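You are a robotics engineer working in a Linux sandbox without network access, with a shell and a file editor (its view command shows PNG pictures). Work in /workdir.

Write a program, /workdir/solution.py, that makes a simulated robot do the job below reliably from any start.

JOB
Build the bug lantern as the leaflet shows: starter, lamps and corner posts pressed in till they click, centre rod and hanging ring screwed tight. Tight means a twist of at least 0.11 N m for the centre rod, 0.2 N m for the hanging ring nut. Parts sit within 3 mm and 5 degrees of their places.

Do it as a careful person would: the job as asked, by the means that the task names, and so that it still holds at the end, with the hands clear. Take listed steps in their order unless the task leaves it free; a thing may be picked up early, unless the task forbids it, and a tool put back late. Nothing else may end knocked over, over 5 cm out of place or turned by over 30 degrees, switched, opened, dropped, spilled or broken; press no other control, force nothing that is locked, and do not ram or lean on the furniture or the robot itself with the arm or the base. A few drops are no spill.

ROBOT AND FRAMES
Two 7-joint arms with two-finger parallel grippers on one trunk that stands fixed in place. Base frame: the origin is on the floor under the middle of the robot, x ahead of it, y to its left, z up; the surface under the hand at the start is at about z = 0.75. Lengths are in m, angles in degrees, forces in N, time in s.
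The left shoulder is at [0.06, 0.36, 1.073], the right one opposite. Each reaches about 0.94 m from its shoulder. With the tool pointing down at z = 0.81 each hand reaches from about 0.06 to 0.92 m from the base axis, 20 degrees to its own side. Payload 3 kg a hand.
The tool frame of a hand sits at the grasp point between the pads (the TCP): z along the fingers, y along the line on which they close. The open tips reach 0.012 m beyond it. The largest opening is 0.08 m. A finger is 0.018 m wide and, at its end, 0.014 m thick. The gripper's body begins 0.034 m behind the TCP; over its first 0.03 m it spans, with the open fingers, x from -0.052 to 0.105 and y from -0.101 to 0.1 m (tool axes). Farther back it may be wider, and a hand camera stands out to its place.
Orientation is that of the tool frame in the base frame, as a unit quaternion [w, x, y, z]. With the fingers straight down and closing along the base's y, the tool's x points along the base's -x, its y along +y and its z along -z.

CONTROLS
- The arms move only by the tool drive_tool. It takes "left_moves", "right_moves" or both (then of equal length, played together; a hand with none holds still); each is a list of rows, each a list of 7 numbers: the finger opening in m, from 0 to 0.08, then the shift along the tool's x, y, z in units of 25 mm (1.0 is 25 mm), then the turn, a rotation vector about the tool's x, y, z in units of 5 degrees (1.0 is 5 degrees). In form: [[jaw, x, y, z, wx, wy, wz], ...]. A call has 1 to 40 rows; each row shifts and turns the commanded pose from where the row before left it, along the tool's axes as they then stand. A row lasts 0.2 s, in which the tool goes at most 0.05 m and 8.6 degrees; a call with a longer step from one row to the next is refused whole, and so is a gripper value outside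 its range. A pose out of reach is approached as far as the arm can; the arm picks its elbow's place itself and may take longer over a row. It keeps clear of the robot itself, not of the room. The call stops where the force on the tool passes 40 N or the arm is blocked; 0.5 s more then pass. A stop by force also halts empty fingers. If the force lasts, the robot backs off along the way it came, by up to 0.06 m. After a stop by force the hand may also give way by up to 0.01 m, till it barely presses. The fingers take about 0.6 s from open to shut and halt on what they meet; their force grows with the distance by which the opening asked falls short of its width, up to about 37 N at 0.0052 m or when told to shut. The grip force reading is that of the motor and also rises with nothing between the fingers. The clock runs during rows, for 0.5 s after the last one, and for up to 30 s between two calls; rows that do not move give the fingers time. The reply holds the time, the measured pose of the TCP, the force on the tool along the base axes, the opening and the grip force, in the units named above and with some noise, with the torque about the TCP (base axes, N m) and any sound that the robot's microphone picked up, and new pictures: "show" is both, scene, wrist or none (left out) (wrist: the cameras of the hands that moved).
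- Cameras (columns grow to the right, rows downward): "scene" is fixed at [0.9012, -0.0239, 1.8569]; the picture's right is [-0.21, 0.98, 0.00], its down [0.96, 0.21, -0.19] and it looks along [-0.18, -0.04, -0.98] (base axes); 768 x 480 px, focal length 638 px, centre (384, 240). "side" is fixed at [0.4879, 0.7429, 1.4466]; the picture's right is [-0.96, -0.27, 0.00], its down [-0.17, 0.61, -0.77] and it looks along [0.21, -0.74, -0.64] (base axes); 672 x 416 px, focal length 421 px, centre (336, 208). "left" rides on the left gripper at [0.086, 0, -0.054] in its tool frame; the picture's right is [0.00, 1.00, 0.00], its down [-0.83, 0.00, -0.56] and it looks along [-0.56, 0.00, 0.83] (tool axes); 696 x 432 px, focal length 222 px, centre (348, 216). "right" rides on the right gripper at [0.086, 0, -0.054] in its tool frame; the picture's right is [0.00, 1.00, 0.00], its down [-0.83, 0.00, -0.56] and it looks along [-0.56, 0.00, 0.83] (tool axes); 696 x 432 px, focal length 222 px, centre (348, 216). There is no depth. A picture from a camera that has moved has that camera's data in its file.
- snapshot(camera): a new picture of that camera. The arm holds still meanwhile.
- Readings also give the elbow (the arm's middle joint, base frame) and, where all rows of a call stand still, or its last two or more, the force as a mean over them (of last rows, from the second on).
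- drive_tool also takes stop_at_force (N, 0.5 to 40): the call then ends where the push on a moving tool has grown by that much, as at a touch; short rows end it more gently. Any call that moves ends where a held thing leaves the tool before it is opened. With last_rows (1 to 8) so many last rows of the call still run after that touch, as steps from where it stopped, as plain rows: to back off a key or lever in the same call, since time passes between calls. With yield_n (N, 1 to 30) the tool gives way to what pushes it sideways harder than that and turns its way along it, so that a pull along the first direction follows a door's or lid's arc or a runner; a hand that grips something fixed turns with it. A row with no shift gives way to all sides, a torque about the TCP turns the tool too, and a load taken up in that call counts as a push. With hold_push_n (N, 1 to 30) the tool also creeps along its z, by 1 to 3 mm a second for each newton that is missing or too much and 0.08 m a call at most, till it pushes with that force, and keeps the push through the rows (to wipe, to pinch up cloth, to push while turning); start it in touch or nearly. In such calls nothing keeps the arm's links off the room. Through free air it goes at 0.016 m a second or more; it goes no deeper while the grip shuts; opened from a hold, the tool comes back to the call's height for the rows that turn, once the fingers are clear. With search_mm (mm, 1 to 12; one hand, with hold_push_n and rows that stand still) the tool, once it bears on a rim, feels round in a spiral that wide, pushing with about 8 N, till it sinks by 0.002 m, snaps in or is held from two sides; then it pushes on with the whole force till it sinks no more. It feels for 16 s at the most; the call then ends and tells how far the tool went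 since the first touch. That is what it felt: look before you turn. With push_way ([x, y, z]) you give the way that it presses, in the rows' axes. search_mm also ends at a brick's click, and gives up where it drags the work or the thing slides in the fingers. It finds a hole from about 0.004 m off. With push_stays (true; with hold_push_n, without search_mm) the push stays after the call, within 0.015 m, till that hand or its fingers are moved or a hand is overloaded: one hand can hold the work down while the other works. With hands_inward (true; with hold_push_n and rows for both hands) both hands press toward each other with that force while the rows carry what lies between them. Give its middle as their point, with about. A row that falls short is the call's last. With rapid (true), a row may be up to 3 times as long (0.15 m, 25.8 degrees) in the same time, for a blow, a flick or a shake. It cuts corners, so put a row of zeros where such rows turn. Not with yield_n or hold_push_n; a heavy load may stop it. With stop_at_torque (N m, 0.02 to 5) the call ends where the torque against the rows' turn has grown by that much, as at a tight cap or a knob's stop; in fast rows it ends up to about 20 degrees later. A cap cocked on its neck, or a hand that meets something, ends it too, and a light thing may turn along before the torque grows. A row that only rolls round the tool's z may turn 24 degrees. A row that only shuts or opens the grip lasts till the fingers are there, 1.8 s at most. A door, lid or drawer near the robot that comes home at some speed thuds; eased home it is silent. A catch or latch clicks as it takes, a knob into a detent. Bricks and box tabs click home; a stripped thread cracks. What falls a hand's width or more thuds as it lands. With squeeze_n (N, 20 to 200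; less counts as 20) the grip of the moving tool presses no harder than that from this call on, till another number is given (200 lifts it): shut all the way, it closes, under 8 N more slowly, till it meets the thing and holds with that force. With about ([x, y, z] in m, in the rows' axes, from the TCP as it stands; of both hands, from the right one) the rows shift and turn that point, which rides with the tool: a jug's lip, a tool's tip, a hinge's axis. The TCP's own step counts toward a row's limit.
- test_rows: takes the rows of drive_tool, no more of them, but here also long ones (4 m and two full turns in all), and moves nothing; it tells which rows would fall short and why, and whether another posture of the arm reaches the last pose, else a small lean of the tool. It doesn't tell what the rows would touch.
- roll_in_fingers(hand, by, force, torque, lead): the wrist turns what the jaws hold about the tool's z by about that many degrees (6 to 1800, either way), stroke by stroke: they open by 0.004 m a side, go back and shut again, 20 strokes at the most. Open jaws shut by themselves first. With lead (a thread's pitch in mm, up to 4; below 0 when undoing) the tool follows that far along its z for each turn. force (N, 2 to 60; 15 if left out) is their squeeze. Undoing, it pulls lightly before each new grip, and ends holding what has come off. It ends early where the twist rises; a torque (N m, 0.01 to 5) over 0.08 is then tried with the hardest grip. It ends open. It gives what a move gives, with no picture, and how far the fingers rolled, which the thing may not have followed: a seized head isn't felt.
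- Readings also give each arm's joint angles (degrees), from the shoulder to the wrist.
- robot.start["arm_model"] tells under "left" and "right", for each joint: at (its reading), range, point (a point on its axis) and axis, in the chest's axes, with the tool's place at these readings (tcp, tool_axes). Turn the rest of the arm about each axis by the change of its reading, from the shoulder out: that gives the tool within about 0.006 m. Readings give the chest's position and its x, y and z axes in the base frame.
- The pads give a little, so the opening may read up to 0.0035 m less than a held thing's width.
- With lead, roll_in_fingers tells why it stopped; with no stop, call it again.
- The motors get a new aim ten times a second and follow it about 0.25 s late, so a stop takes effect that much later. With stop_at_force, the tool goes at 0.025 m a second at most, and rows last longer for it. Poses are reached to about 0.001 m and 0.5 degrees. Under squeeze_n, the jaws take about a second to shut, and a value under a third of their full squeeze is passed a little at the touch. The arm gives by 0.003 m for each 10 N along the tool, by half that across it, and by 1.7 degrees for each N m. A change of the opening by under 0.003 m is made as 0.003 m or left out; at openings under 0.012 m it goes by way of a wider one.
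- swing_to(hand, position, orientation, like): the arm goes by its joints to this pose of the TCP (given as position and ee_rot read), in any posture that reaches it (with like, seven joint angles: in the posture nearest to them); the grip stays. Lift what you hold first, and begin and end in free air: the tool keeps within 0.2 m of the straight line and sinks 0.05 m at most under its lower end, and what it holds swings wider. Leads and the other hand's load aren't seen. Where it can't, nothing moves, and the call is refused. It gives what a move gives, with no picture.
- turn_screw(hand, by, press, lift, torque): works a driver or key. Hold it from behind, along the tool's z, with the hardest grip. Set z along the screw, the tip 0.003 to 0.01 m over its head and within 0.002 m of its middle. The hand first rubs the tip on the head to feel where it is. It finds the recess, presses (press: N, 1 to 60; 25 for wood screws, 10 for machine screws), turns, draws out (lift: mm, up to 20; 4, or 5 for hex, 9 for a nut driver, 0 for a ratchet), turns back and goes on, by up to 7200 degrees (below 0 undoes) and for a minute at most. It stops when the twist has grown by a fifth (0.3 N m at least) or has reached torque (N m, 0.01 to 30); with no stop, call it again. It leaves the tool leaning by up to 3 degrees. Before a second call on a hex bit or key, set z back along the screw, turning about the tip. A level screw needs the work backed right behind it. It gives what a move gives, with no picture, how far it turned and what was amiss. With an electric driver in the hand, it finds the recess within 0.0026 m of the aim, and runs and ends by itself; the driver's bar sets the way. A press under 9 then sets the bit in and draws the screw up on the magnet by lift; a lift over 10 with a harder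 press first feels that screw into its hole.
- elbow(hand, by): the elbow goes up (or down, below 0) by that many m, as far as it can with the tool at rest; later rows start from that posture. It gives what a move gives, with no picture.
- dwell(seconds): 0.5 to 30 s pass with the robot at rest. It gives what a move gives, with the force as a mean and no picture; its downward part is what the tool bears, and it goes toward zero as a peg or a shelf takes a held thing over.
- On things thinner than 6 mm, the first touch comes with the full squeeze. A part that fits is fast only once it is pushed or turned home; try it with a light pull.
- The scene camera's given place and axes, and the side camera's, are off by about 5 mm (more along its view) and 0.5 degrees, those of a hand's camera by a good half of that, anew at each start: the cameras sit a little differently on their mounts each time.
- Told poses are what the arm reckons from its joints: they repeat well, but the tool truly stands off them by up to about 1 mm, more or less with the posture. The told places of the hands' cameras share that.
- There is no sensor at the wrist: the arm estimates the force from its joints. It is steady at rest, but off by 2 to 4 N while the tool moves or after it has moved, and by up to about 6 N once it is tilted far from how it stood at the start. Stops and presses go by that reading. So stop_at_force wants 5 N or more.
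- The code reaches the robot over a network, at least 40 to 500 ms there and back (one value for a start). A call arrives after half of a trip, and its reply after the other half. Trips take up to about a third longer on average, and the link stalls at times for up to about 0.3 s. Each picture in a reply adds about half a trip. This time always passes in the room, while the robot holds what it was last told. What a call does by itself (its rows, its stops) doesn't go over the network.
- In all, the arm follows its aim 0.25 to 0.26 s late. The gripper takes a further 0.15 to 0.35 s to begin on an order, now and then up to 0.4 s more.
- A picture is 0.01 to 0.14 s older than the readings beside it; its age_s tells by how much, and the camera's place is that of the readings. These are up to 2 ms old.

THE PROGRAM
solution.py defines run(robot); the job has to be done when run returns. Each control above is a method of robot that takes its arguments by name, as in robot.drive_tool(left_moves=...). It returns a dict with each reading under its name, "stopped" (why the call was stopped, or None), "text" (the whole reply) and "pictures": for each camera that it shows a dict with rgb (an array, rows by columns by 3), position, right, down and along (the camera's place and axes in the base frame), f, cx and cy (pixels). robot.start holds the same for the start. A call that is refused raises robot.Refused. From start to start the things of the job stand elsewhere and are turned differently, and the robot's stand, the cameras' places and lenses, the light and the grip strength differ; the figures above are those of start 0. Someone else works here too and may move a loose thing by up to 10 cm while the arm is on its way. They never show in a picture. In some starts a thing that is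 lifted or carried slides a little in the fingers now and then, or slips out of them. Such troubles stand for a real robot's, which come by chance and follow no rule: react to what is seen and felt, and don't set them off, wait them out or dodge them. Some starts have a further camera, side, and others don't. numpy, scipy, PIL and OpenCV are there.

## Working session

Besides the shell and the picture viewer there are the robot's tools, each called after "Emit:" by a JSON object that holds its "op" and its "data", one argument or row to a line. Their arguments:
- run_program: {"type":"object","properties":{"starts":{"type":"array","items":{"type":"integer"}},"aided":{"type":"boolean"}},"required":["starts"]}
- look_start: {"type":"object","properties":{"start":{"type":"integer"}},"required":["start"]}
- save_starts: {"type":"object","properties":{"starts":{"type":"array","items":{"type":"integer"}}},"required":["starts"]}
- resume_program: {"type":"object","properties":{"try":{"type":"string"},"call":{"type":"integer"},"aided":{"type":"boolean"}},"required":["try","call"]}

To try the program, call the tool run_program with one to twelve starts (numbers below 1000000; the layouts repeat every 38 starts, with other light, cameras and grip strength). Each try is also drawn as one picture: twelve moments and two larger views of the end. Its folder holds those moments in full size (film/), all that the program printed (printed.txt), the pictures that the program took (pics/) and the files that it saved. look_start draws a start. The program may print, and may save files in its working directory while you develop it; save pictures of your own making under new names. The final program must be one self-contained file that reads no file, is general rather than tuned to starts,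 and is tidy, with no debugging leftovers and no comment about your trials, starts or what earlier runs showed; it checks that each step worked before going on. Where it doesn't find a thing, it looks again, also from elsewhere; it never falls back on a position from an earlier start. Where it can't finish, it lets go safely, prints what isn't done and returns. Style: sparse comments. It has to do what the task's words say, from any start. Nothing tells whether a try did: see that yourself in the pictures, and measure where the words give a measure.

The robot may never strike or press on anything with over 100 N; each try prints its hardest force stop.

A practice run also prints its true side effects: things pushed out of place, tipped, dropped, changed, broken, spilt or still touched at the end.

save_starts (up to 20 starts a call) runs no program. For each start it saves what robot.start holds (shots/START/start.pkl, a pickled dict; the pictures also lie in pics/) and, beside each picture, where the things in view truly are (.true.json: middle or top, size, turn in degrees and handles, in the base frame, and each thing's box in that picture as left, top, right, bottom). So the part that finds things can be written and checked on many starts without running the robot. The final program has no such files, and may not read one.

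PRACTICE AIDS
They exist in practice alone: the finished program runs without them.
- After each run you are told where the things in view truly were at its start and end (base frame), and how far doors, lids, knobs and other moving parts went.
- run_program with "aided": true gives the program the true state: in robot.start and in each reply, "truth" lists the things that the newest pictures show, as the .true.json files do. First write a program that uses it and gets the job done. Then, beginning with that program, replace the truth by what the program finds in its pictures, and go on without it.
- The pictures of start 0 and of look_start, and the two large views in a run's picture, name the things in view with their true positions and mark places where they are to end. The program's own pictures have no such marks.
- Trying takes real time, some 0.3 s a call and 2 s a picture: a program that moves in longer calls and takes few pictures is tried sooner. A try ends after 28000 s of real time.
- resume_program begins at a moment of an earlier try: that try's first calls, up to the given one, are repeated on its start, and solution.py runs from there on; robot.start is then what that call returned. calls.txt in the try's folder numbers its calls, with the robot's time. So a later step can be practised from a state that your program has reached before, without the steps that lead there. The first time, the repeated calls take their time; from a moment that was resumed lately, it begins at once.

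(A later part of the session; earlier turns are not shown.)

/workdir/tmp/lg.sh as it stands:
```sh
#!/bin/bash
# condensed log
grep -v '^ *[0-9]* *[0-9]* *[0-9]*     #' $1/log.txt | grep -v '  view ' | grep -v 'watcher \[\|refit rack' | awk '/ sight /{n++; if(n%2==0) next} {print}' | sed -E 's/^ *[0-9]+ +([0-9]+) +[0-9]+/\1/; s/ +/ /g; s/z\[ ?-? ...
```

```bash
cd /workdir; tmp/lg.sh runs/010_start332 | grep -v 'refit base\| sight\|line up' | head -190 | cut -c1-135
```

```text
0 seek base 1.21 [728.1 1.1 750.8]  yaw -168.0 ERR [-0.6 1. -0.2] tilt 0.8/0 yaw -168.0/-168.0
70 seek base 1.14 [728.7 0.5 750.6]  yaw -168.0 ERR [-0.1 0.6 -0.4] tilt 0.3/0 yaw -168.0/-168.0
70 mount left [0.78, -0.63, -2.3, -0.05, -0.1, -0.01]
70 mount right [0.85, 0.95, 1.36, -0.05, 0.0, -0.01]
70 seek rack 1.23 [760.1 279.5 750.1]  yaw 0.0 
70 seek tray 0.82 [ 758.3 -289.4 751.7]  yaw 0.7 
70 refit tray 0.76 [ 758.8 -292.4 750.2]  yaw 0.8 
70 seek leaflet 0.21 [902.9 -43.4 752.4]  yaw 28.7 
70 seek roof 1.18 [ 733.9 -223.3 753.2]  yaw -89.2 ERR [ 1.8 1.7 -0.8] tilt 0.4/0 yaw -89.2/0.0
70 refit roof 1.14 [ 734.1 -223.2 753.8]  yaw -89.3 ERR [ 2.1 1.8 -0.2] tilt 0.0/0 yaw -89.3/0.0
70 seek lamp 1.44 [ 924.6 -340.2 758. ] z[ 5 100 -3] yaw -118.2 ERR [ 2.2 2.3 -1.4] tilt 91.5/92 yaw -118.2/87.0
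70 refit lamp 1.44 [ 923.2 -340.1 759.5] z[ 6 100 -3] yaw -93.5 ERR [ 1.2 2.3 -0.3] tilt 92.0/92 yaw -93.5/87.0
70 seek lamp 1.41 [ 959.1 -403.4 750.2]  yaw -125.9 ERR [2.1 1.5 0.7] tilt 0.1/0 yaw -125.9/54.0
70 refit lamp 1.41 [ 959.2 -403.5 750. ]  yaw -126.0 ERR [2.2 1.5 0.5] tilt 0.0/0 yaw -126.0/54.0
70 seek starter 1.40 [ 670.7 -417.1 751.4] z[ 1 -2 100] yaw -25.5 ERR [ 1.9 0.6 -2.6] tilt 1.4/0 yaw -25.5/0.0
70 refit starter 1.24 [ 670.9 -416.9 753. ]  yaw -26.8 ERR [ 1.9 1.1 -1. ] tilt 0.0/0 yaw -26.8/0.0
70 seek hanging ring 1.26 [ 788.2 -348.4 764.7] z[99 11 0] yaw -96.5 
70 refit hanging ring 1.24 [ 787.8 -348.1 765.7] z[99 11 0] yaw -162.6 
70 PICK base right spot(28,45,w67) at [28. 0. 45.] along [ 0. -0. -100.] x [100. -0. -0.] skew 0 cost 1.4 lean 0 [29. 53. 0. 78. 0. 49.
123 PICK centre rod right spot(0,134,w5) at [ 0. 0. 134.] along [ 22. -13. -97.] x [-84. 48. -26.] skew 0 cost 5.6 lean 15 [ 6. 51. -4.
130 refit tray 1.04 [ 760.1 -290.3 750. ]  yaw 0.6 
141 PLACE centre rod right [ 0. 0. 36.] early 0 cost 4.1 lean 15 room 12.0 [28. 36. 1. 94. 1. 35. -4.]
158 lowered 0.9
166 DONE centre rod q 0.70 [-2.9 1.5 0.9 0.7 0.4 -1.2] ERR [ 1.5 2. -0.7] tilt 0.1/0 yaw 2.0/3.0
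166 PICK centre rod right spot(0,134,w5) at [ 0. 0. 134.] along [ -0. -0. -100.] x [ 50. -87. 0.] skew 0 cost 1.3 lean 0 [ 29. 43. 0. 7
196 STROKE 1 turned 179.9 False twist 0.020
213 STROKE 2 turned 179.9 False twist 0.010
230 STROKE 3 turned 179.6 False twist 0.090
247 STROKE 4 turned 179.6 False twist 0.030
247 SCREW height 32.1 q 0.64 ERR [ 1.9 0.8 -1.9] tilt 0.1/0 yaw -176.3/2.0 base ERR [ 0.8 1.4 -1.7] tilt 0.1/0 yaw -177.8/-178.0
268 STROKE 5 turned 179.6 False twist 0.030
285 STROKE 6 turned 179.8 False twist -0.040
302 STROKE 7 turned 179.9 False twist 0.000
318 STROKE 8 turned 180.0 False twist -0.040
318 SCREW height 31.9 q 0.67 ERR [ 1.6 1. -0.1] tilt 0.4/0 yaw -176.0/4.0 base ERR [ 0.8 0.4 -1.7] tilt 0.1/0 yaw -177.8/-178.0
338 STROKE 9 turned 179.8 False twist 0.090
355 STROKE 10 turned 55.7 True twist -0.040
367 STROKE 10 turned 124.6 False twist -0.040
383 STROKE 11 turned 60.8 True twist -0.020
394 STROKE 11 turned 68.7 True twist -0.010
404 STROKE 11 turned 50.8 False twist 0.040
422 STROKE 12 turned 179.7 False twist 0.010
422 SCREW height 30.6 q 0.65 ERR [1.7 1.1 0.6] tilt 0.1/0 yaw -177.7/70.0 base ERR [ 0.8 0.4 -1.7] tilt 0.1/0 yaw -177.8/-178.0
440 STROKE 13 turned 17.6 True twist 0.010
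449 STROKE 13 turned 3.7 True twist -0.010
458 STROKE 13 turned 28.0 True twist -0.070
460 SCREW height 30.2 q 0.76 ERR [ 0.9 -0.9 0.2] tilt 0.1/0 yaw -174.3/69.0 base ERR [ 0.8 0.4 -1.7] tilt 0.1/0 yaw -177.8/-178.0
478 the twist at the wrist rose to the torque asked for
478 SCREW height 30.6 q 0.73 ERR [ 0.5 -1. 0.6] tilt 0.5/0 yaw -178.3/68.0 base ERR [ 0.8 0.4 -1.7] tilt 0.1/0 yaw -177.8/-178.0
485 DONE centre rod q 0.74 [-0.9 -1.1 1.2 -0.1 0.2 -0.3] ERR [ 0.9 0.4 -0.7] tilt 0.1/0 yaw 2.2/68.0
485 PICK starter right spot(0,31,w20.8) at [ 0. 0. 31.] along [-22. -13. -97.] x [-84. -48. 26.] skew 0 cost 7.6 lean 15 [-4. 42. -1. 9
494 refit starter 1.38 [ 671.4 -416.8 752.8]  yaw -23.3 ERR [ 1.4 1.2 -1.2] tilt 0.0/0 yaw -23.3/1.0
505 PLACE starter right [ 0. -48. 30.] early 0 cost 5.3 lean 15 room 3.3 [ 39. 59. -6. 67. -11. 56. -80.]
521 lowered 8.1
532 lowered 7.8
542 lowered 8.3
556 lowered 1.5
573 DONE starter q 0.76 [-0.1 -0.4 1.3 -0.3 -1.2 -0.1] ERR [ 0.8 0.9 -1.2] tilt 0.3/0 yaw 92.0/115.0
573 PICK lamp right spot(0,92,w12.5) at [ 0. 0. 92.] along [ 0. 87. -50.] x [ 0. 50. 87.] skew 0 cost 70.3 lean 60 [ 15. 83. -39. 44. -
583 refit lamp 1.37 [ 957.9 -404.6 749.8]  yaw -125.9 ERR [1. 0.5 0.3] tilt 0.1/0 yaw -125.9/54.0
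596 SETBACK: the right hand stopped in row 3 (right hand): the held thing left the tool; the commanded pose is now the measured one
612 seek lamp 1.41 [ 962.2 -407. 750.6]  yaw 52.4 ERR [2.4 2. 1.1] tilt 0.2/0 yaw 52.4/51.0
612 refit lamp 1.43 [ 962.7 -407. 750.1]  yaw 52.3 ERR [2.7 2. 0.6] tilt 0.0/0 yaw 52.3/51.0
612 PICK lamp right spot(0,92,w12.5) at [ 0. 0. 92.] along [ -0. -87. -50.] x [ -0. -50. 87.] skew 0 cost 71.6 lean 60 [ 12. 85. -37. 3
624 refit lamp 1.40 [ 961.5 -408.1 750. ]  yaw 51.3 ERR [1.4 0.9 0.5] tilt 0.1/0 yaw 51.3/51.0
636 LAY lamp [ 696.1 -386.3 754. ]  yaw -8.7
657 PICK lamp right spot(0,91,w27) at [ 0. 0. 91.] along [ -0. 0. -100.] x [-100. 0. -0.] skew 0 cost 5.4 lean 0 [ -2. 33. 0. 108. -0. 
664 refit lamp 1.14 [ 699.8 -382.3 753.8]  yaw -7.8 ERR [3.8 0.6 0.3] tilt 0.1/0 yaw -7.8/-9.0
675 PLACE lamp right [-34. 0. 30.] early 0 cost 4.4 lean 0 room 3.0 [28. 54. 0. 65. 0. 61. 25.]
688 lowered 2.6
700 DONE lamp q 0.67 [-1.6 -2.5 3.2 -0.8 -0.2 1.8] ERR [ 2.3 1.2 -1.9] tilt 0.3/0 yaw 2.0/1.0
700 SETBACK: there is no way to take the lamp
711 PICK lamp right spot(0,91,w27) at [-13.5 4.9 81.8] along [ 71. -43. 55.] x [-70. -46. 55.] skew -38.8635 cost 15.4 lean 43 [ -1. 83
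722 refit lamp 1.12 [ 923.4 -341.7 759. ] z[ 6 100 -3] yaw -93.3 ERR [ 1.4 0.7 -0.9] tilt 92.0/92 yaw -93.3/87.0
732 SETBACK: the right hand stopped in row 1 (right hand): the force on the tool passed its limit at 40 N (the readings are from after 
736 SETBACK: there is no way to take the lamp
744 SETBACK: there is no way to take the lamp
751 PICK lamp right spot(0,12,w32) at [-11. 2.2 18.6] along [ 76. -57. -31.] x [-65. -65. -40.] skew 59.7411 cost 15.1 lean 41 [ 15. 79
770 refit lamp 0.19 [ 919.5 -337. 758.9] z[ 6 100 -3] yaw -93.6 ERR [13.5 -1.6 -0.9] tilt 92.0/92 yaw -93.6/71.0
770 refit lamp 0.48 [ 907. -336.5 759. ] z[32 95 -3] yaw -108.7 ERR [14.8 -3.7 -0.8] tilt 92.0/92 yaw -108.7/71.0
770 SETBACK: the lamp lies otherwise than it seemed to
775 PICK lamp right spot(0,12,w32) at [-6.7 4.5 7.4] along [ 91. -35. 24.] x [-42. -79. 45.] skew -59.3824 cost 13.9 lean 24 [ 0. 73. 3
782 refit lamp 0.45 [ 907.5 -336.5 759.1] z[32 95 -3] yaw -108.9 ERR [15.2 -3.7 -0.7] tilt 92.0/92 yaw -108.9/71.0
794 SETBACK: the fingers met something over the lamp
797 PICK lamp right spot(0,12,w32) at [-6.8 1.4 13.2] along [ 88. -38. 29.] x [-48. -74. 48.] skew -55.9344 cost 12.7 lean 27 [ -1. 74.
804 refit lamp 0.45 [ 909.1 -335.8 759.2] z[32 95 -3] yaw -109.2 ERR [15. -4.1 -0.6] tilt 91.9/92 yaw -109.2/71.0
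816 SETBACK: the fingers met something over the lamp
819 PICK lamp right spot(0,67,w27) at [-8.9 1.9 60.9] along [ 79. -46. 41.] x [-61. -62. 50.] skew -50.0894 cost 14.5 lean 36 [ -6. 81.
825 refit lamp 0.41 [ 910.1 -335.9 759.1] z[32 95 -3] yaw -109.1 ERR [15. -4.3 -0.6] tilt 91.9/92 yaw -109.1/71.0
825 refit lamp 1.13 [ 896.4 -331.5 758.8] z[32 95 -3] yaw -109.2 ERR [ 1.5 0.2 -0.9] tilt 91.9/92 yaw -109.2/71.0
839 LAY lamp [ 707.1 -333.8 763.8] z[ 2 -100 -3] yaw 91.1
864 PICK lamp right spot(0,91,w27) at [-9.6 0. 90.7] along [ 71. 0. -71.] x [-71. 0. -71.] skew 0 cost 8.9 lean 47 [-30. 55. 17. 87. 35
873 refit lamp 0.32 [ 710.7 -334. 763.7] z[ 5 -100 -3] yaw 92.9 ERR [-12.8 5.6 -0.1] tilt 92.0/92 yaw 92.9/-87.0
873 refit lamp 0.44 [ 710.8 -341.5 763.7] z[ 5 -100 -4] yaw 93.2 ERR [-12.4 -1.9 -0.1] tilt 92.0/92 yaw 93.2/-87.0
885 seek lamp 1.09 [ 725.4 -339.2 761.5] z[ 5 -100 -3] yaw 131.5 ERR [ 2. 0.4 -1.9] tilt 91.5/92 yaw 131.5/-87.0
885 refit lamp 1.06 [ 724.8 -339. 763.6] z[ 5 -100 -3] yaw 93.0 ERR [ 1.3 0.6 -0.2] tilt 92.0/92 yaw 93.0/-87.0
885 SETBACK: the lamp had moved
892 PICK lamp right spot(0,67,w27) at [-12.8 -0. 66.6] along [ 71. -0. -71.] x [-71. 0. -71.] skew 0 cost 9.8 lean 47 [-27. 57. 17. 82.
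898 refit lamp 0.90 [ 724.7 -340.6 763.6] z[ 5 -100 -3] yaw 92.9 ERR [ 1.1 -1. -0.3] tilt 92.0/92 yaw 92.9/-87.0
909 PLACE lamp right [34. 0. 30.] early 0 cost 5.5 lean 45 room 12.0 [ 73. 51. -49. 113. -38. -9. 86.]
931 lowered 1.3
936 DONE lamp q 0.55 [-0.8 0.4 0.2 -0.2 -0.4 -0.9] ERR [ 0.1 0.5 -1.2] tilt 0.2/0 yaw 2.1/-178.0
936 PICK wire grid left spot(-16,96,w3) at [-16. -0. 96.] along [ 50. -0. -87.] x [87. -0. 50.] skew 0 cost 12.0 lean 30 [ 34. 35. -18.
967 PLACE wire grid left [ -0. -28.5 30. ] early 7 cost 9.5 lean 30 room 1.4 [ 44. 36. -17. 106. -25. 15. -123.]
983 lowered -0.9
988 DONE wire grid q 0.75 [ 1.3 -2.1 0.4 -0.4 -0.4 -0.2] ERR [-0.9 1.4 -0.5] tilt 0.2/3 yaw 1.9/2.0
988 PICK wire grid left spot(-16,96,w3) at [-16. 0. 96.] along [ 50. -0. -87.] x [87. -0. 50.] skew 0 cost 12.2 lean 30 [ 28. 33. -16. 
1007 PLACE wire grid left [ 0. 28.5 30. ] early 4 cost 9.7 lean 30 room 0.7 [ 47. 41. -17. 98. -23. 20. -121.]
1029 lowered 0.2
1034 DONE wire grid q 0.84 [ 0.3 -0.5 0.2 -0.1 0.7 -0.1] ERR [-1. 0.4 -0.5] tilt 0.1/0 yaw 2.0/2.0
1034 PICK corner post left spot(0,104,w20) at [ 0. 0. 104.] along [ 0. 0. -100.] x [ 0. 100. -0.] skew 0 cost 4.1 lean 0 [ -3. 60. -0. 
1055 PLACE corner post left [-66. -66. 30.] early 0 cost 3.0 lean 0 room 12.0 [ 23. 54. -0. 64. -0. 63. -65.]
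1068 lowered 0.7
1081 DONE corner post q 0.66 [-1.8 2.5 -0.2 1.3 0.6 -0.2] ERR [ 0.2 -1. -0.3] tilt 0.1/0 yaw 1.9/2.0
1081 PICK corner post left spot(0,104,w20) at [ -0. -0. 104.] along [ 0. 0. -100.] x [ 0. 100. -0.] skew 0 cost 5.4 lean 0 [ 3. 61. -0.
1098 PLACE corner post left [66. 66. 30.] early 0 cost 4.2 lean 0 room 12.0 [ 37. 44. -0. 81. -0. 55. -51.]
1123 lowered 0.4
1140 DONE corner post q 0.57 [ 1.8 2.7 -0.2 1.1 -1. 1.5] ERR [-0.4 -1.1 0.1] tilt 0.2/0 yaw 2.0/2.0
1140 PICK corner post left spot(0,104,w20) at [ -0. 0. 104.] along [ 26. -0. -97.] x [97. 0. 26.] skew 0 cost 6.0 lean 15 [ 16. 56. -2.
1160 PLACE corner post left [-66. 66. 30.] early 0 cost 4.1 lean 15 room 11.3 [ 35. 63. -4. 51. -6. 54. -142.]
1182 lowered 0.8
1194 DONE corner post q 0.60 [ 2.1 1.5 -0.2 0.8 -1.4 0.7] ERR [-0.8 0.1 -0.2] tilt 0.2/0 yaw 2.1/2.0
1194 PICK corner post left spot(0,104,w20) at [ 0. 0. 104.] along [ 0. -0. -100.] x [100. 0. -0.] skew 0 cost 6.1 lean 0 [ 9. 63. -0. 5
1212 PLACE corner post left [ 66. -66. 30.] early 0 cost 4.2 lean 0 room 12.0 [ 28. 31. -0. 104. -0. 45. -150.]
1224 lowered 0.6
1239 DONE corner post q 0.60 [ 1.7 -0.8 -1.7 -0.6 -1.3 -0.1] ERR [-0.9 -0.7 0.7] tilt 0.2/0 yaw 1.9/2.0
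1239 PICK guard panel left spot(-37,100,w3) at [-37. 0. 100.] along [ 0. -0. -100.] x [100. 0. -0.] skew 0 cost 5.8 lean 0 [ 10. 30. -0
1260 PLACE guard panel left [ 0. 66. 44.] early 0 cost 3.9 lean 0 room 6.5 [ 35. 48. 0. 72. 0. 60. -143.]
1286 lowered -0.3
1290 DONE guard panel q 0.71 [ 1. 1.3 0.3 0.5 -0.3 -0.2] ERR [-1.1 -0.3 0. ] tilt 0.2/0 yaw 2.0/2.0
1290 PICK guard panel left spot(-37,100,w3) at [-37. 0. 100.] along [ 0. -0. -100.] x [100. 0. 0.] skew 0 cost 5.9 lean 0 [ 5. 29. -0. 
1310 PLACE guard panel left [ -0. -66. 44.] early 0 cost 4.0 lean 0 room 6.4 [ 26. 34. -0. 97. -0. 49. -152.]
1326 lowered -0.8
1330 DONE guard panel q 0.90 [-1.3 -1.2 -0.3 -0.6 0.3 0.5] ERR [-0.3 -0.5 0.2] tilt 0.1/0 yaw 2.0/2.0
1330 PICK guard panel left spot(37,100,w3) at [ 37. 0. 100.] along [ -0. -0. -100.] x [100. 0. 0.] skew 0 cost 6.2 lean 0 [ 0. 40. 0. 9
1349 PLACE guard panel left [-66. 0. 44.] early 0 cost 5.1 lean 0 room 1.9 [ 25. 57. 0. 57. 0. 66. -63.]
1366 lowered -0.5
1370 DONE guard panel q 0.84 [-0.4 -0.3 -0.6 -0.4 0.5 0.1] ERR [0.3 0.3 0.1] tilt 0.1/0 yaw 92.0/92.0
1370 PICK guard panel left spot(-37,100,w3) at [-37. 0. 100.] along [ 0. 0. -100.] x [-100. 0. 0.] skew 0 cost 7.4 lean 0 [ -4. 29. -0.
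1390 PLACE guard panel left [66. -0. 44.] early 0 cost 5.6 lean 0 room 2.8 [ 30. 32. -0. 99. -0. 48. -58.]
1408 lowered -0.8
1413 DONE guard panel q 0.68 [ 1.1 -0.3 -0.6 -0.3 -0.7 0.1] ERR [-0.7 -0. 0.2] tilt 0.1/0 yaw -88.0/-88.0
1413 PICK roof right spot(0,36,w27.6) at [ 0. -0. 36.] along [ 0. -0. -100.] x [100. -0. -0.] skew 0 cost 5.0 lean 0 [ 11. 46. 0. 93. 0
1426 refit roof 0.76 [ 732.8 -218.6 753.8]  yaw -88.7 ERR [18.8 1.4 -0.2] tilt 0.1/0 yaw -88.7/1.0
1437 SETBACK: the fingers met something over the roof
1440 PICK roof right spot(0,36,w27.6) at [ 0. 0. 36.] along [ 0. -0. -100.] x [ 0. 100. 0.] skew 0 cost 5.2 lean 0 [ 12. 46. 0. 93. 0. 
1447 refit roof 0.45 [ 732.2 -218.9 753.9]  yaw -88.6 ERR [18.2 1. -0.1] tilt 0.1/0 yaw -88.6/1.0
1447 refit roof 0.72 [ 721.7 -219.2 753.8]  yaw -88.7 ERR [ 7.7 0.8 -0.2] tilt 0.1/0 yaw -88.7/1.0
1458 PLACE roof right [ 0. 0. 150.] early 0 cost 3.6 lean 0 room 12.0 [ 29. 41. -0. 77. -0. 61. -153.]
1489 lowered 19.6
1505 lowered 19.8
1516 lowered 30.7
1531 lowered 31.6
1544 lowered 19.7
1560 lowered 33.6
1561 SETBACK: the roof does not go in
1565 PLACE roof right [ 0. 0. 150.] early 0 cost 3.6 lean 2 room 12.0 [ 28. 42. -0. 77. -0. 59. -154.]
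1576 lowered 31.9
1592 lowered 32.8
1602 lowered 34.5
1617 lowered -0.6
1621 DONE roof q 0.69 [-1.7 0.6 -5.3 -0.3 0.6 0.1] ERR [ 0.5 -2. 5.9] tilt 0.1/0 yaw -87.9/2.0
1621 PICK hanging ring right spot(0,11,w24) at [-1.1 -0. 11. ] along [100. 0. -0.] x [ 0. -0. 100.] skew 0 cost 53.7 lean 0 [ 1. 58. 0.
1630 refit hanging ring 0.36 [ 781.6 -345.3 765.7] z[98 18 0] yaw 164.6 
1630 refit hanging ring 0.78 [ 777.6 -345.3 765.7] z[99 10 0] yaw 157.6 
1643 LAY hanging ring [ 694.3 -367.2 769.8] z[ 59 -81 0] yaw 97.6
1664 PICK hanging ring right spot(0,11,w24) at [-8.2 0. 11. ] along [ 71. -0. -71.] x [-71. 0. -71.] skew 0 cost 11.1 lean 45 [-17. 62.
1673 refit hanging ring 0.67 [ 694.7 -368.8 766.1] z[ 64 -77 0] yaw 128.3 
1684 PLACE hanging ring right [ 0. 0. 190.] early 0 cost 6.9 lean 45 room 2.3 [ -0. 34. 33. 106. 49. 13. -86.]
1691 SETBACK: the hanging ring has shifted in the fingers
1700 LAY hanging ring [ 695.9 -361.8 766.1] z[ 1 100 0] yaw -91.7
1722 PICK hanging ring right spot(0,11,w24) at [-8.2 0. 11. ] along [ 71. -0. -71.] x [-71. 0. -71.] skew 0 cost 10.8 lean 45 [ 26. 50.
1726 refit hanging ring 1.03 [ 695.2 -361.7 766.2] z[ 3 100 0] yaw 65.3 
1737 PLACE hanging ring right [ 0. 0. 190.] early 0 cost 6.8 lean 45 room 2.3 [ 9. 52. 15. 64. 33. 79. -113.]
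1762 lowered 0.8
1770 DONE hanging ring q 0.23 [ 1.3 -0.9 -0.9 -1.1 0. -1.7] 
1770 PICK hanging ring right spot(0,45,w4.4) at [ 0. 0. 45.] along [ -0. 0. -100.] x [ -0. -100. 0.] skew 0 cost 1.0 lean 0 [ 29. 38. 0
1789 bad gap 0.0
1793 SETBACK: the jaws missed the hanging ring
1796 PICK hanging ring right spot(0,45,w4.4) at [ 0. 0. 45.] along [ -0. 0. -100.] x [ -0. -100. 0.] skew 0 cost 1.0 lean 0 [ 29. 39. 0
1809 bad gap 0.0
1812 SETBACK: the jaws missed the hanging ring
1816 PICK hanging ring right spot(0,45,w4.4) at [ 0. 0. 45.] along [ -0. 0. -100.] x [ -0. -100. 0.] skew 0 cost 1.0 lean 0 [ 29. 39. 0
1829 bad gap 0.0
1832 SETBACK: the jaws missed the hanging ring
1836 PICK hanging ring right spot(0,45,w4.4) at [ 0. 0. 45.] along [ -0. 0. -100.] x [ -0. -100. 0.] skew 0 cost 1.0 lean 0 [ 29. 39. 0
1848 bad gap 0.0
1852 SETBACK: the jaws missed the hanging ring
1855 PICK hanging ring right spot(0,45,w4.4) at [ 0. 0. 45.] along [ -0. 0. -100.] x [ -0. -100. 0.] skew 0 cost 1.0 lean 0 [ 29. 40. 0
1868 bad gap 0.0
```

```bash
cd /workdir; tmp/lg.sh runs/010_start309 | grep -v 'refit base\| sight\|line up\|STROKE' | sed -E 's/at \[[^]]*\] along \[[^]]*\] x \[[^]]*\]//' | cut -c1-110 | awk '/lowered/{printf "%s ", $3; next} {print}' | head -210
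```

```text
0 seek base 1.15 [736. 155.4 747.7] z[ 2 0 100] yaw -83.3 ERR [ 0.5 -1.5 -3.3] tilt 1.3/0 yaw -83.3/-83.0
32 seek base 1.06 [735.7 156.2 748.9]  yaw -83.6 ERR [-0.1 -0.7 -2.1] tilt 0.7/0 yaw -83.6/-83.0
32 mount left [2.26, -2.57, -2.26, -0.0, -0.1, -0.25]
32 mount right [0.98, -1.19, 4.36, -0.11, 0.45, 0.09]
32 seek rack 0.78 [721. 429.5 749.1]  yaw 0.1 
32 seek tray 0.17 [ 772.6 -160.3 752.6]  yaw -41.1 
65 seek tray 0.86 [ 707.4 -128.6 751.2]  yaw 0.1 
65 refit tray 0.75 [ 708.3 -130.2 749.8]  yaw 0.3 
65 seek leaflet 0.61 [915.9 191.2 750.3] z[ -3 -1 100] yaw 8.9 
65 refit leaflet 0.57 [915.1 191.4 751. ]  yaw 8.8 
65 seek roof 1.16 [684.1 -61.3 755.4] z[ 1 -2 100] yaw -179.9 ERR [-0.7 0.3 1.4] tilt 1.3/0 yaw -179.9/0.0
65 refit roof 1.11 [684.4 -61.5 753.9]  yaw 180.0 ERR [-0.6 0.5 -0.1] tilt 0.0/0 yaw 180.0/0.0
65 seek lamp 1.38 [901.7 -72.6 758.3] z[-13 -99 -3] yaw 126.5 ERR [-0.3 0.4 -1.2] tilt 91.6/92 yaw 126.5/-97.0
65 refit lamp 1.33 [900.5 -72.5 759.5] z[-12 -99 -3] yaw 83.2 ERR [-1.1 0.4 -0.3] tilt 92.0/92 yaw 83.2/-97.0
65 seek lamp 1.23 [ 876.4 -185.4 750.2]  yaw -117.9 ERR [-1.2 0.5 0.7] tilt 0.4/0 yaw -117.9/-118.0
65 refit lamp 1.22 [ 876.8 -185.6 750.1]  yaw -118.3 ERR [-1.2 0.4 0.6] tilt 0.0/0 yaw -118.3/-118.0
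65 seek starter 1.36 [ 618.9 -254.8 752.5]  yaw -46.8 ERR [-1.1 0.2 -1.5] tilt 0.2/0 yaw -46.8/0.0
65 refit starter 1.28 [ 618.8 -254.2 753.6]  yaw -47.7 ERR [-1.2 0.8 -0.4] tilt 0.0/0 yaw -47.7/0.0
65 seek hanging ring 1.10 [ 621.3 -195.9 765.5] z[-9 99 -4] yaw -111.8 
65 refit hanging ring 1.09 [ 621.1 -195. 766.1] z[-10 100 0] yaw -111.7 
65 PICK base left spot(28,45,w67)  skew 0 cost 1.5 lean 0 [ 19. 50. 0. 84. 0. 46. -65.]
116 PICK centre rod right spot(0,134,w5)  skew 0 cost 6.8 lean 0 [14. 52. 0. 66. 0. 62. 14.]
123 refit tray 0.98 [ 710.4 -130.7 749.4]  yaw -0.1 
132 PLACE centre rod right [ 0. 0. 36.] early 0 cost 5.8 lean 0 room 12.0 [ 40. 57. 0. 51. 0. 71. -19.]
-0.5 160 DONE centre rod q 0.74 [-1.7 0.2 -2.9 0.4 1.3 -0.1] ERR [-0.3 -0. -0.6] tilt 0.0/0 yaw -1.2/-1.0
160 PICK centre rod left spot(0,134,w5)  skew 0 cost 1.2 lean 0 [ 19. 25. -0. 107. 0. 48. -12.]
232 SCREW height 32.8 q 0.70 ERR [-0.3 0.5 -1.2] tilt 0.5/0 yaw -88.4/-2.0 base ERR [-0.7 0.2 -1.6] tilt 0.1/0
294 SCREW height 31.5 q 0.70 ERR [-0.2 0.5 -0.5] tilt 0.2/0 yaw -90.2/-1.0 base ERR [-0.7 0.2 -1.6] tilt 0.1/0
356 SCREW height 29.8 q 0.68 ERR [-0.2 0.5 -0.2] tilt 0.3/0 yaw -89.3/69.0 base ERR [-0.7 0.2 -1.6] tilt 0.1/0
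450 SCREW height 30.0 q 0.68 ERR [-0.3 -0.4 -0. ] tilt 0.3/0 yaw -88.9/68.0 base ERR [-0.7 -0.8 -1.6] tilt 0.1
488 
488 SCREW height 29.5 q 0.68 ERR [-0.3 -0.7 -0.5] tilt 0.2/0 yaw -89.2/68.0 base ERR [-0.7 -0.8 -1.6] tilt 0.1
494 DONE centre rod q 0.73 [ 0.2 0.1 -0. -0.1 -0. 0.1] ERR [-0.7 -0.9 -0.6] tilt 0.1/0 yaw -1.2/68.0
494 PICK starter right spot(0,31,w20.8)  skew 0 cost 9.7 lean 15 [ 6. 36. 3. 111. 7. 47. 22.]
500 refit starter 1.37 [ 619.2 -254.8 753.3]  yaw -44.6 ERR [-0.8 0.2 -0.7] tilt 0.0/0 yaw -44.6/0.0
509 PLACE starter right [ 0. -48. 30.] early 0 cost 7.4 lean 15 room 3.4 [ 50. 55. -7. 75. -12. 48. -95.]
7.2 1.4 557 DONE starter q 0.86 [ 0.2 -0.1 0.3 -0. -0.4 -0.6] ERR [-1. 0.4 -0.8] tilt 0.2/0 yaw 118.3/162.0
557 PICK lamp right spot(0,91,w27)  skew 0 cost 8.8 lean 30 [ 1. 65. 13. 58. 19. 42. -69.]
566 refit lamp 1.08 [ 877.6 -183.6 750. ]  yaw -118.3 ERR [-0.3 2.4 0.5] tilt 0.1/0 yaw -118.3/-118.0
575 PLACE lamp right [34. 0. 30.] early 0 cost 6.6 lean 30 room 4.6 [ 23. 47. 16. 87. 25. 33. -75.]
13.3 2.6 606 DONE lamp q 0.64 [-0.5 -0.2 1.6 -0.2 -1.2 0.5] ERR [-0.5 0.3 -1.2] tilt 0.1/0 yaw -91.7/-91.0
606 PICK lamp right spot(0,67,w27)  skew -20.6558 cost 9.6 lean 44 [ 4. 83. 18. 40. 32. 38
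620 refit lamp 1.21 [901. -73.2 759.5] z[-13 -99 -3] yaw 82.8 ERR [-0.7 -0.3 -0.3] tilt 92.0/92 yaw 82.8/-97.0
631 LAY lamp [ 922.5 -228.1 759.8] z[-46 -89 -3] yaw 62.6
648 PICK lamp right spot(0,91,w27)  skew 0 cost 27.9 lean 47 [-16. 75. 25. 56. 33. 41. 82.]
651 refit lamp 1.14 [ 921.4 -229.3 759.5] z[-46 -89 -4] yaw 62.5 ERR [-1.8 -0.8 -0.3] tilt 92.0/92 yaw 62.5/-1
662 LAY lamp [ 682.4 -190.7 754. ]  yaw 100.0
692 PICK lamp left spot(0,91,w27)  skew 0 cost 13.2 lean 45 [29. 59. 16. 72. 48. 24. 94.]
699 SETBACK: the left hand has no free way
702 PICK lamp left spot(0,91,w27)  skew 0 cost 18.3 lean 60 [14. 65. 38. 74. 57. 17. 69.]
704 SETBACK: the left hand has no free way
708 PICK lamp left spot(0,67,w27)  skew 0 cost 18.7 lean 45 [29. 62. 17. 70. 47. 23. 92.]
710 SETBACK: the left hand has no free way
713 PICK lamp right spot(0,91,w27)  skew 0 cost 26.2 lean 0 [ 15. 34. 0. 105. -0. 41. -85.]
720 refit lamp 1.01 [ 682.2 -190.8 753.9]  yaw 100.6 ERR [-0.8 2.2 0.4] tilt 0.1/0 yaw 100.6/-80.0
730 LAY lamp [ 658.4 -238.7 754. ]  yaw 120.0
767 PICK lamp left spot(0,91,w27)  skew 0 cost 16.9 lean 30 [ 37. 62. 12. 67. -0. 23. -200.]
774 SETBACK: the left hand has no free way
777 PICK lamp left spot(0,91,w27)  skew 0 cost 17.4 lean 15 [ 43. 70. 2. 44. 3. 52. -198.]
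779 SETBACK: the left hand has no free way
782 PICK lamp left spot(0,91,w27)  skew 0 cost 17.6 lean 45 [ 27. 64. 23. 75. -10. 2. -200.]
785 SETBACK: the left hand has no free way
785 GAVE UP too many setbacks
788 PICK wire grid left spot(42,96,w3)  skew 0 cost 5.8 lean 0 [ 5. 36. 0. 101. 0. 43. -175.]
812 bad gap 0.0
815 SETBACK: the jaws missed the wire grid
818 PICK wire grid left spot(42,96,w3)  skew 0 cost 5.8 lean 0 [ 5. 36. -0. 101. -0. 43. -175.]
836 bad gap 0.0
839 SETBACK: the jaws missed the wire grid
842 PICK wire grid left spot(42,96,w3)  skew 0 cost 5.8 lean 0 [ 5. 36. -0. 101. -0. 43. -175.]
862 bad gap 0.0
865 SETBACK: the jaws missed the wire grid
868 PICK wire grid left spot(42,96,w3)  skew 0 cost 5.8 lean 0 [ 5. 36. -0. 101. -0. 43. -175.]
888 bad gap 0.0
891 SETBACK: the jaws missed the wire grid
893 PICK wire grid left spot(42,96,w3)  skew 0 cost 5.8 lean 0 [ 5. 36. -0. 101. -0. 43. -175.]
916 bad gap 0.0
919 SETBACK: the jaws missed the wire grid
922 PICK wire grid left spot(42,96,w3)  skew 0 cost 5.8 lean 0 [ 5. 36. -0. 101. -0. 43. -175.]
940 bad gap 0.0
943 SETBACK: the jaws missed the wire grid
946 PICK wire grid left spot(42,96,w3)  skew 0 cost 5.8 lean 0 [ 5. 36. -0. 101. -0. 43. -175.]
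967 bad gap 0.0
970 SETBACK: the jaws missed the wire grid
973 PICK wire grid left spot(42,96,w3)  skew 0 cost 5.8 lean 0 [ 5. 36. -0. 101. -0. 43. -175.]
992 bad gap 0.0
995 SETBACK: the jaws missed the wire grid
998 PICK wire grid left spot(42,96,w3)  skew 0 cost 5.8 lean 0 [ 5. 36. -0. 101. -0. 43. -175.]
1017 bad gap 0.0
1020 SETBACK: the jaws missed the wire grid
1023 PICK wire grid left spot(42,96,w3)  skew 0 cost 5.8 lean 0 [ 5. 36. -0. 101. -0. 43. -175.
1043 bad gap 0.0
1046 SETBACK: the jaws missed the wire grid
1049 PICK wire grid left spot(42,96,w3)  skew 0 cost 5.8 lean 0 [ 5. 36. -0. 102. -0. 43. -175.]
1069 bad gap 0.0
1072 SETBACK: the jaws missed the wire grid
1074 PICK wire grid left spot(42,96,w3)  skew 0 cost 5.8 lean 0 [ 5. 36. -0. 101. -0. 43. -175.]
1093 bad gap 0.0
1096 SETBACK: the jaws missed the wire grid
1096 GAVE UP too many setbacks
1098 PICK wire grid left spot(42,96,w3)  skew 0 cost 5.8 lean 0 [ 5. 36. -0. 101. -0. 43. -175.]
1119 bad gap 0.0
1123 SETBACK: the jaws missed the wire grid
1126 PICK wire grid left spot(42,96,w3)  skew 0 cost 5.8 lean 0 [ 5. 36. -0. 101. -0. 43. -175.]
1144 bad gap 0.0
1147 SETBACK: the jaws missed the wire grid
1150 PICK wire grid left spot(42,96,w3)  skew 0 cost 5.8 lean 0 [ 5. 36. -0. 101. -0. 43. -175.]
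1169 bad gap 0.0
1172 SETBACK: the jaws missed the wire grid
1175 PICK wire grid left spot(42,96,w3)  skew 0 cost 5.8 lean 0 [ 5. 36. -0. 102. -0. 43. -175.]
1194 bad gap 0.0
1197 SETBACK: the jaws missed the wire grid
1200 PICK wire grid left spot(42,96,w3)  skew 0 cost 5.8 lean 0 [ 5. 36. -0. 101. -0. 43. -175.]
1218 bad gap 0.0
1221 SETBACK: the jaws missed the wire grid
1224 PICK wire grid left spot(42,96,w3)  skew 0 cost 5.8 lean 0 [ 5. 36. -0. 101. -0. 43. -175.]
1243 bad gap 0.0
1246 SETBACK: the jaws missed the wire grid
1249 PICK wire grid left spot(42,96,w3)  skew 0 cost 5.8 lean 0 [ 5. 36. -0. 102. -0. 43. -175.]
1270 bad gap 0.0
1273 SETBACK: the jaws missed the wire grid
1276 PICK wire grid left spot(42,96,w3)  skew 0 cost 5.8 lean 0 [ 5. 36. -0. 101. -0. 43. -175.]
1296 bad gap 0.0
1299 SETBACK: the jaws missed the wire grid
1302 PICK wire grid left spot(42,96,w3)  skew 0 cost 5.8 lean 0 [ 5. 36. -0. 102. -0. 43. -175.
1321 bad gap 0.0
1324 SETBACK: the jaws missed the wire grid
1326 PICK wire grid left spot(42,96,w3)  skew 0 cost 5.8 lean 0 [ 5. 36. -0. 102. -0. 43. -175.
1345 bad gap 0.0
1348 SETBACK: the jaws missed the wire grid
1351 PICK wire grid left spot(42,96,w3)  skew 0 cost 5.8 lean 0 [ 5. 36. -0. 102. -0. 43. -175.]
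1369 bad gap 0.0
1372 SETBACK: the jaws missed the wire grid
1375 PICK wire grid left spot(42,96,w3)  skew 0 cost 5.8 lean 0 [ 5. 36. -0. 101. -0. 43. -175.]
1393 bad gap 0.0
1396 SETBACK: the jaws missed the wire grid
1396 GAVE UP too many setbacks
1398 PICK corner post left spot(0,104,w20)  skew 0 cost 3.8 lean 0 [ 4. 50. -0. 75. -0. 55. -17
1413 PLACE corner post left [-66. 66. 30.] early 0 cost 2.9 lean 0 room 12.0 [ 12. 36. -0. 95. 0. 49. -170.]
11.8 11.4 11.7 -0.2 1468 DONE corner post q 0.70 [-0.3 0.5 0.2 0.1 0. 1.1] ERR [-0.3 -0.2 -0.7] tilt 0.0/0 yaw -1.2/0.0
1468 PICK corner post left spot(0,104,w20)  skew 0 cost 3.9 lean 0 [ -2. 49. -0. 76. -0. 55. -18
1484 PLACE corner post left [66. 66. 30.] early 0 cost 2.9 lean 0 room 12.0 [ 23. 42. -0. 84. -0. 53. -159.]
-0.5 1514 DONE corner post q 0.67 [ 2.1 1.4 -0.7 0.8 -1. 0.5] ERR [-0.8 0.6 -0. ] tilt 0.1/0 yaw -1.2/0.0
1514 PICK corner post left spot(0,104,w20)  skew 0 cost 5.3 lean 0 [ -14. 55. -0. 65. -0. 60. -
1532 SETBACK: the fingers met something over the corner post
1535 PICK corner post left spot(0,104,w20)  skew 0 cost 5.2 lean 0 [ -8. 51. -0. 72. -0. 57. -9
1550 SETBACK: the fingers met something over the corner post
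1552 PICK corner post left spot(0,104,w20)  skew 0 cost 5.4 lean 0 [-14. 56. -0. 64. -0. 60. -15.
1569 PLACE corner post left [-66. -66. 30.] early 0 cost 4.2 lean 0 room 12.0 [ 15. 17. 0. 126. 0. 37. 13.]
13.5 1.0 1603 DONE corner post q 0.61 [-0.7 -1.3 -0.8 -0.4 0.6 -1.3] ERR [ 0.5 -0.4 -0.7] tilt 0.2/0 yaw -1.6/-2.0
1603 PICK corner post left spot(0,104,w20)  skew 0 cost 5.2 lean 0 [-8. 51. 0. 72. 0. 57. -9.]
1619 PLACE corner post left [ 66. -66. 30.] early 0 cost 4.3 lean 0 room 12.0 [ 27. 23. 0. 116. 0. 40. 25.]
1.0 1655 DONE corner post q 0.63 [-0.4 1.2 -0.2 0.8 0.2 0.7] ERR [ 0.1 0.8 -0.4] tilt 0.2/0 yaw -1.5/-1.0
1655 PICK guard panel left spot(37,100,w3)  skew 0 cost 5.4 lean 0 [ -4. 35. 0. 103. 0. 43. -5.]
1676 PLACE guard panel left [ 0. 66. 44.] early 0 cost 3.4 lean 0 room 6.3 [ 20. 40. -0. 87. -0. 54. -71.]
1682 SETBACK: the guard panel has shifted in the fingers
1689 LAY guard panel [766.4 373.3 754. ]  yaw -80.3
1718 PICK guard panel left spot(37,100,w3)  skew 0 cost 5.1 lean 0 [ 2. 44. -0. 86. 0. 50. -78.]
1726 refit guard panel 1.21 [765.4 374.5 754. ]  yaw -80.1 ERR [-0.2 -4.4 -0. ] tilt 0.4/0 yaw -80.1/-80.0
1735 PLACE guard panel left [ 0. 66. 44.] early 0 cost 3.2 lean 0 room 7.4 [ 20. 40. 0. 87. 0. 53. -71.]
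18.0 0.7 1771 DONE guard panel q 0.71 [ 1.2 0.4 1.9 -0.4 -0.3 0. ] ERR [-0.2 -1.9 -1.1] tilt 0.1/0 yaw -90.5/-90.0
1771 PICK guard panel left spot(-37,100,w3)  skew 0 cost 6.0 lean 0 [-19. 29. -0. 113. -0. 39. 
1790 PLACE guard panel left [-66. 0. 44.] early 0 cost 4.0 lean 0 room 6.3 [ 14. 20. -0. 120. -0. 40. 14.]
106.3 106.5 106.3 106.5 106.5 106.4 1847 SETBACK: the guard panel does not go in
1850 PLACE guard panel left [66. -0. 44.] early 0 cost 3.9 lean 1 room 6.9 [ 26. 26. -0. 110. -0. 42. 27.]
106.7 106.8 106.6 106.8 106.6 106.8 1904 SETBACK: the guard panel does not go in
1907 PLACE guard panel left [66. -0. 44.] early 0 cost 3.8 lean 2 room 8.4 [ 26. 26. -0. 112. -1. 40. 27.]
106.6 106.4 106.0 106.4 106.4 106.6 1960 SETBACK: the guard panel does not go in
1963 PLACE guard panel left [66. -0. 44.] early 0 cost 3.8 lean 4 room 9.1 [ 27. 25. -1. 113. -1. 39. 27.]
0.3 1982 DONE guard panel q 0.68 [ 0.1 -0.4 0.6 -0. -0.2 -0.3] ERR [-0.2 0.5 -0.9] tilt 0.3/0 yaw -0.1/0.0
1982 PICK guard panel left spot(-37,100,w3)  skew 0 cost 5.9 lean 0 [ -9. 25. -0. 119. -0. 36. -
1999 PLACE guard panel left [-66. 0. 44.] early 0 cost 4.0 lean 1 room 6.3 [ 14. 20. 0. 120. 0. 41. 14.]
106.5 106.9 106.5 106.1 105.7 106.0 2054 SETBACK: the guard panel does not go in
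2056 PLACE guard panel left [-66. 0. 44.] early 0 cost 4.2 lean 0 room 4.6 [ 14. 20. -0. 120. -0. 39. 15.]
106.5 106.3 106.3 106.1 2092 SETBACK: the guard panel has shifted in the fingers
2098 LAY guard panel [706.4 433.3 754. ]  yaw 0.0
2126 PICK guard panel left spot(-37,100,w3)  skew 0 cost 5.8 lean 0 [ -7. 28. -0. 113. -0. 38. -
2131 refit guard panel 0.33 [706.3 436.7 754. ]  yaw 0.9 ERR [-1.7 34.6 31. ] tilt 0.1/70 yaw 0.9/0.0
2131 refit guard panel 0.38 [710.3 436.9 754. ]  yaw 1.0 ERR [ 2.3 34.8 31. ] tilt 0.1/70 yaw 1.0/0.0
2138 seek guard panel 0.38 [708.5 393.7 751.4] z[ -2 0 100] yaw -1.2 ERR [-0.4 -8.4 28.4] tilt 1.0/70 yaw -1.2
2175 seek guard panel 0.30 [ 982.8 -513.3 752.3]  yaw 145.1 ERR [ 320.3 -599.1 -41.7] tilt 0.6/0 yaw 145.1/0.0
2212 seek guard panel 0.27 [ 937.7 -474.3 752.2] z[ 4 4 100] yaw 127.6 ERR [ 277.1 -558.4 -41.9] tilt 3.3/0 ya
2212 SETBACK: the guard panel is nowhere to be seen
2219 PICK guard panel left spot(-37,100,w3)  skew 0 cost 5.9 lean 0 [-14. 27. -0. 116. -0. 37. -
2232 PLACE guard panel left [-66. 0. 44.] early 0 cost 3.9 lean 0 room 7.1 [ 14. 20. -0. 120. -0. 40. 14.]
105.8 105.7 105.3 105.4 2275 SETBACK: the guard panel has shifted in the fingers
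2282 LAY guard panel [778.4 325.3 754. ]  yaw 40.0
2310 PICK guard panel left spot(-37,100,w3)  skew 0 cost 5.8 lean 0 [ 5. 40. -0. 93. 0. 47. 45.]
2313 refit guard panel 0.72 [779.6 324.9 753.9]  yaw 38.9 ERR [-1.4 -0.1 -0.1] tilt 0.0/2 yaw 38.9/40.0
2322 PLACE guard panel left [-66. 0. 44.] early 0 cost 3.9 lean 0 room 7.0 [ 14. 20. -0. 120. -0. 40. 14.]
-0.3 2339 DONE guard panel q 0.87 [ 0.5 -0.3 -0.5 -0.2 0.1 -0. ] ERR [-1. -0.1 -0.3] tilt 0.2/0 yaw 0.2/0.0
2373 seek guard panel 0.34 [ 951. -486.4 752.7] z[ 3 2 100] yaw 128.8 ERR [ 289.5 -571.3 -41.3] tilt 2.0/0 yaw
2407 seek guard panel 0.38 [718.3 362.8 757.7] z[-17 99 0] yaw -170.3 ERR [ 1.5 12. -17.3] tilt 90.0/71 yaw -1
2407 SETBACK: the guard panel is nowhere to be seen
2445 seek guard panel 0.30 [ 995.3 -532. 752.9]  yaw 148.1 ERR [ 332.9 -617.4 -41.1] tilt 1.0/0 yaw 148.1/0.0
2480 seek guard panel 0.38 [718. 365.3 757.9] z[-17 99 -1] yaw -170.1 ERR [ 1. 14.5 -17.5] tilt 90.4/71 yaw -1
2480 SETBACK: the guard panel is nowhere to be seen
2521 seek guard panel 0.31 [ 939.4 -463.2 751.7]  yaw 125.8 ERR [ 276.6 -549.2 -42.3] tilt 0.3/0 yaw 125.8/0.0
2557 seek guard panel 0.27 [662.5 396. 753.8]  yaw 169.4 ERR [-45.3 -6.1 30.8] tilt 0.2/71 yaw 169.4/0.0
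2557 SETBACK: the guard panel is nowhere to be seen
2597 seek guard panel 0.32 [ 940.3 -464.2 752.2]  yaw 125.9 ERR [ 277.5 -550.1 -41.8] tilt 0.2/0 yaw 125.9/0.0
2635 seek guard panel 0.28 [661.8 400.1 753.3] z[ 3 0 100] yaw 164.2 ERR [-44.8 -1.8 30.3] tilt 1.5/71 yaw 164
2635 SETBACK: the guard panel is nowhere to be seen
2677 seek guard panel 0.33 [ 996.8 -533.8 752.2] z[ 2 1 100] yaw 148.1 ERR [ 334.8 -619.4 -41.8] tilt 1.2/0 ya
2713 seek guard panel 0.27 [ 967.1 -504.2 751. ]  yaw 125.9 ERR [ 304.2 -590.3 -43. ] tilt 0.1/0 yaw 125.9/0.0
2713 SETBACK: the guard panel is nowhere to be seen
2753 seek guard panel 0.35 [ 952.5 -487.4 753. ] z[ 3 1 100] yaw 128.9 ERR [ 290.8 -572.7 -41. ] tilt 1.6/0 ya
2789 seek guard panel 0.27 [ 930.7 -444.4 751.4]  yaw 137.3 ERR [ 268.3 -529.7 -42.6] tilt 1.0/0 yaw 137.3/0.0
2789 SETBACK: the guard panel is nowhere to be seen
2828 seek guard panel 0.34 [ 949.2 -482. 752.1] z[ 2 1 100] yaw 128.9 ERR [ 287.2 -567.4 -41.9] tilt 1.2/0 yaw
```

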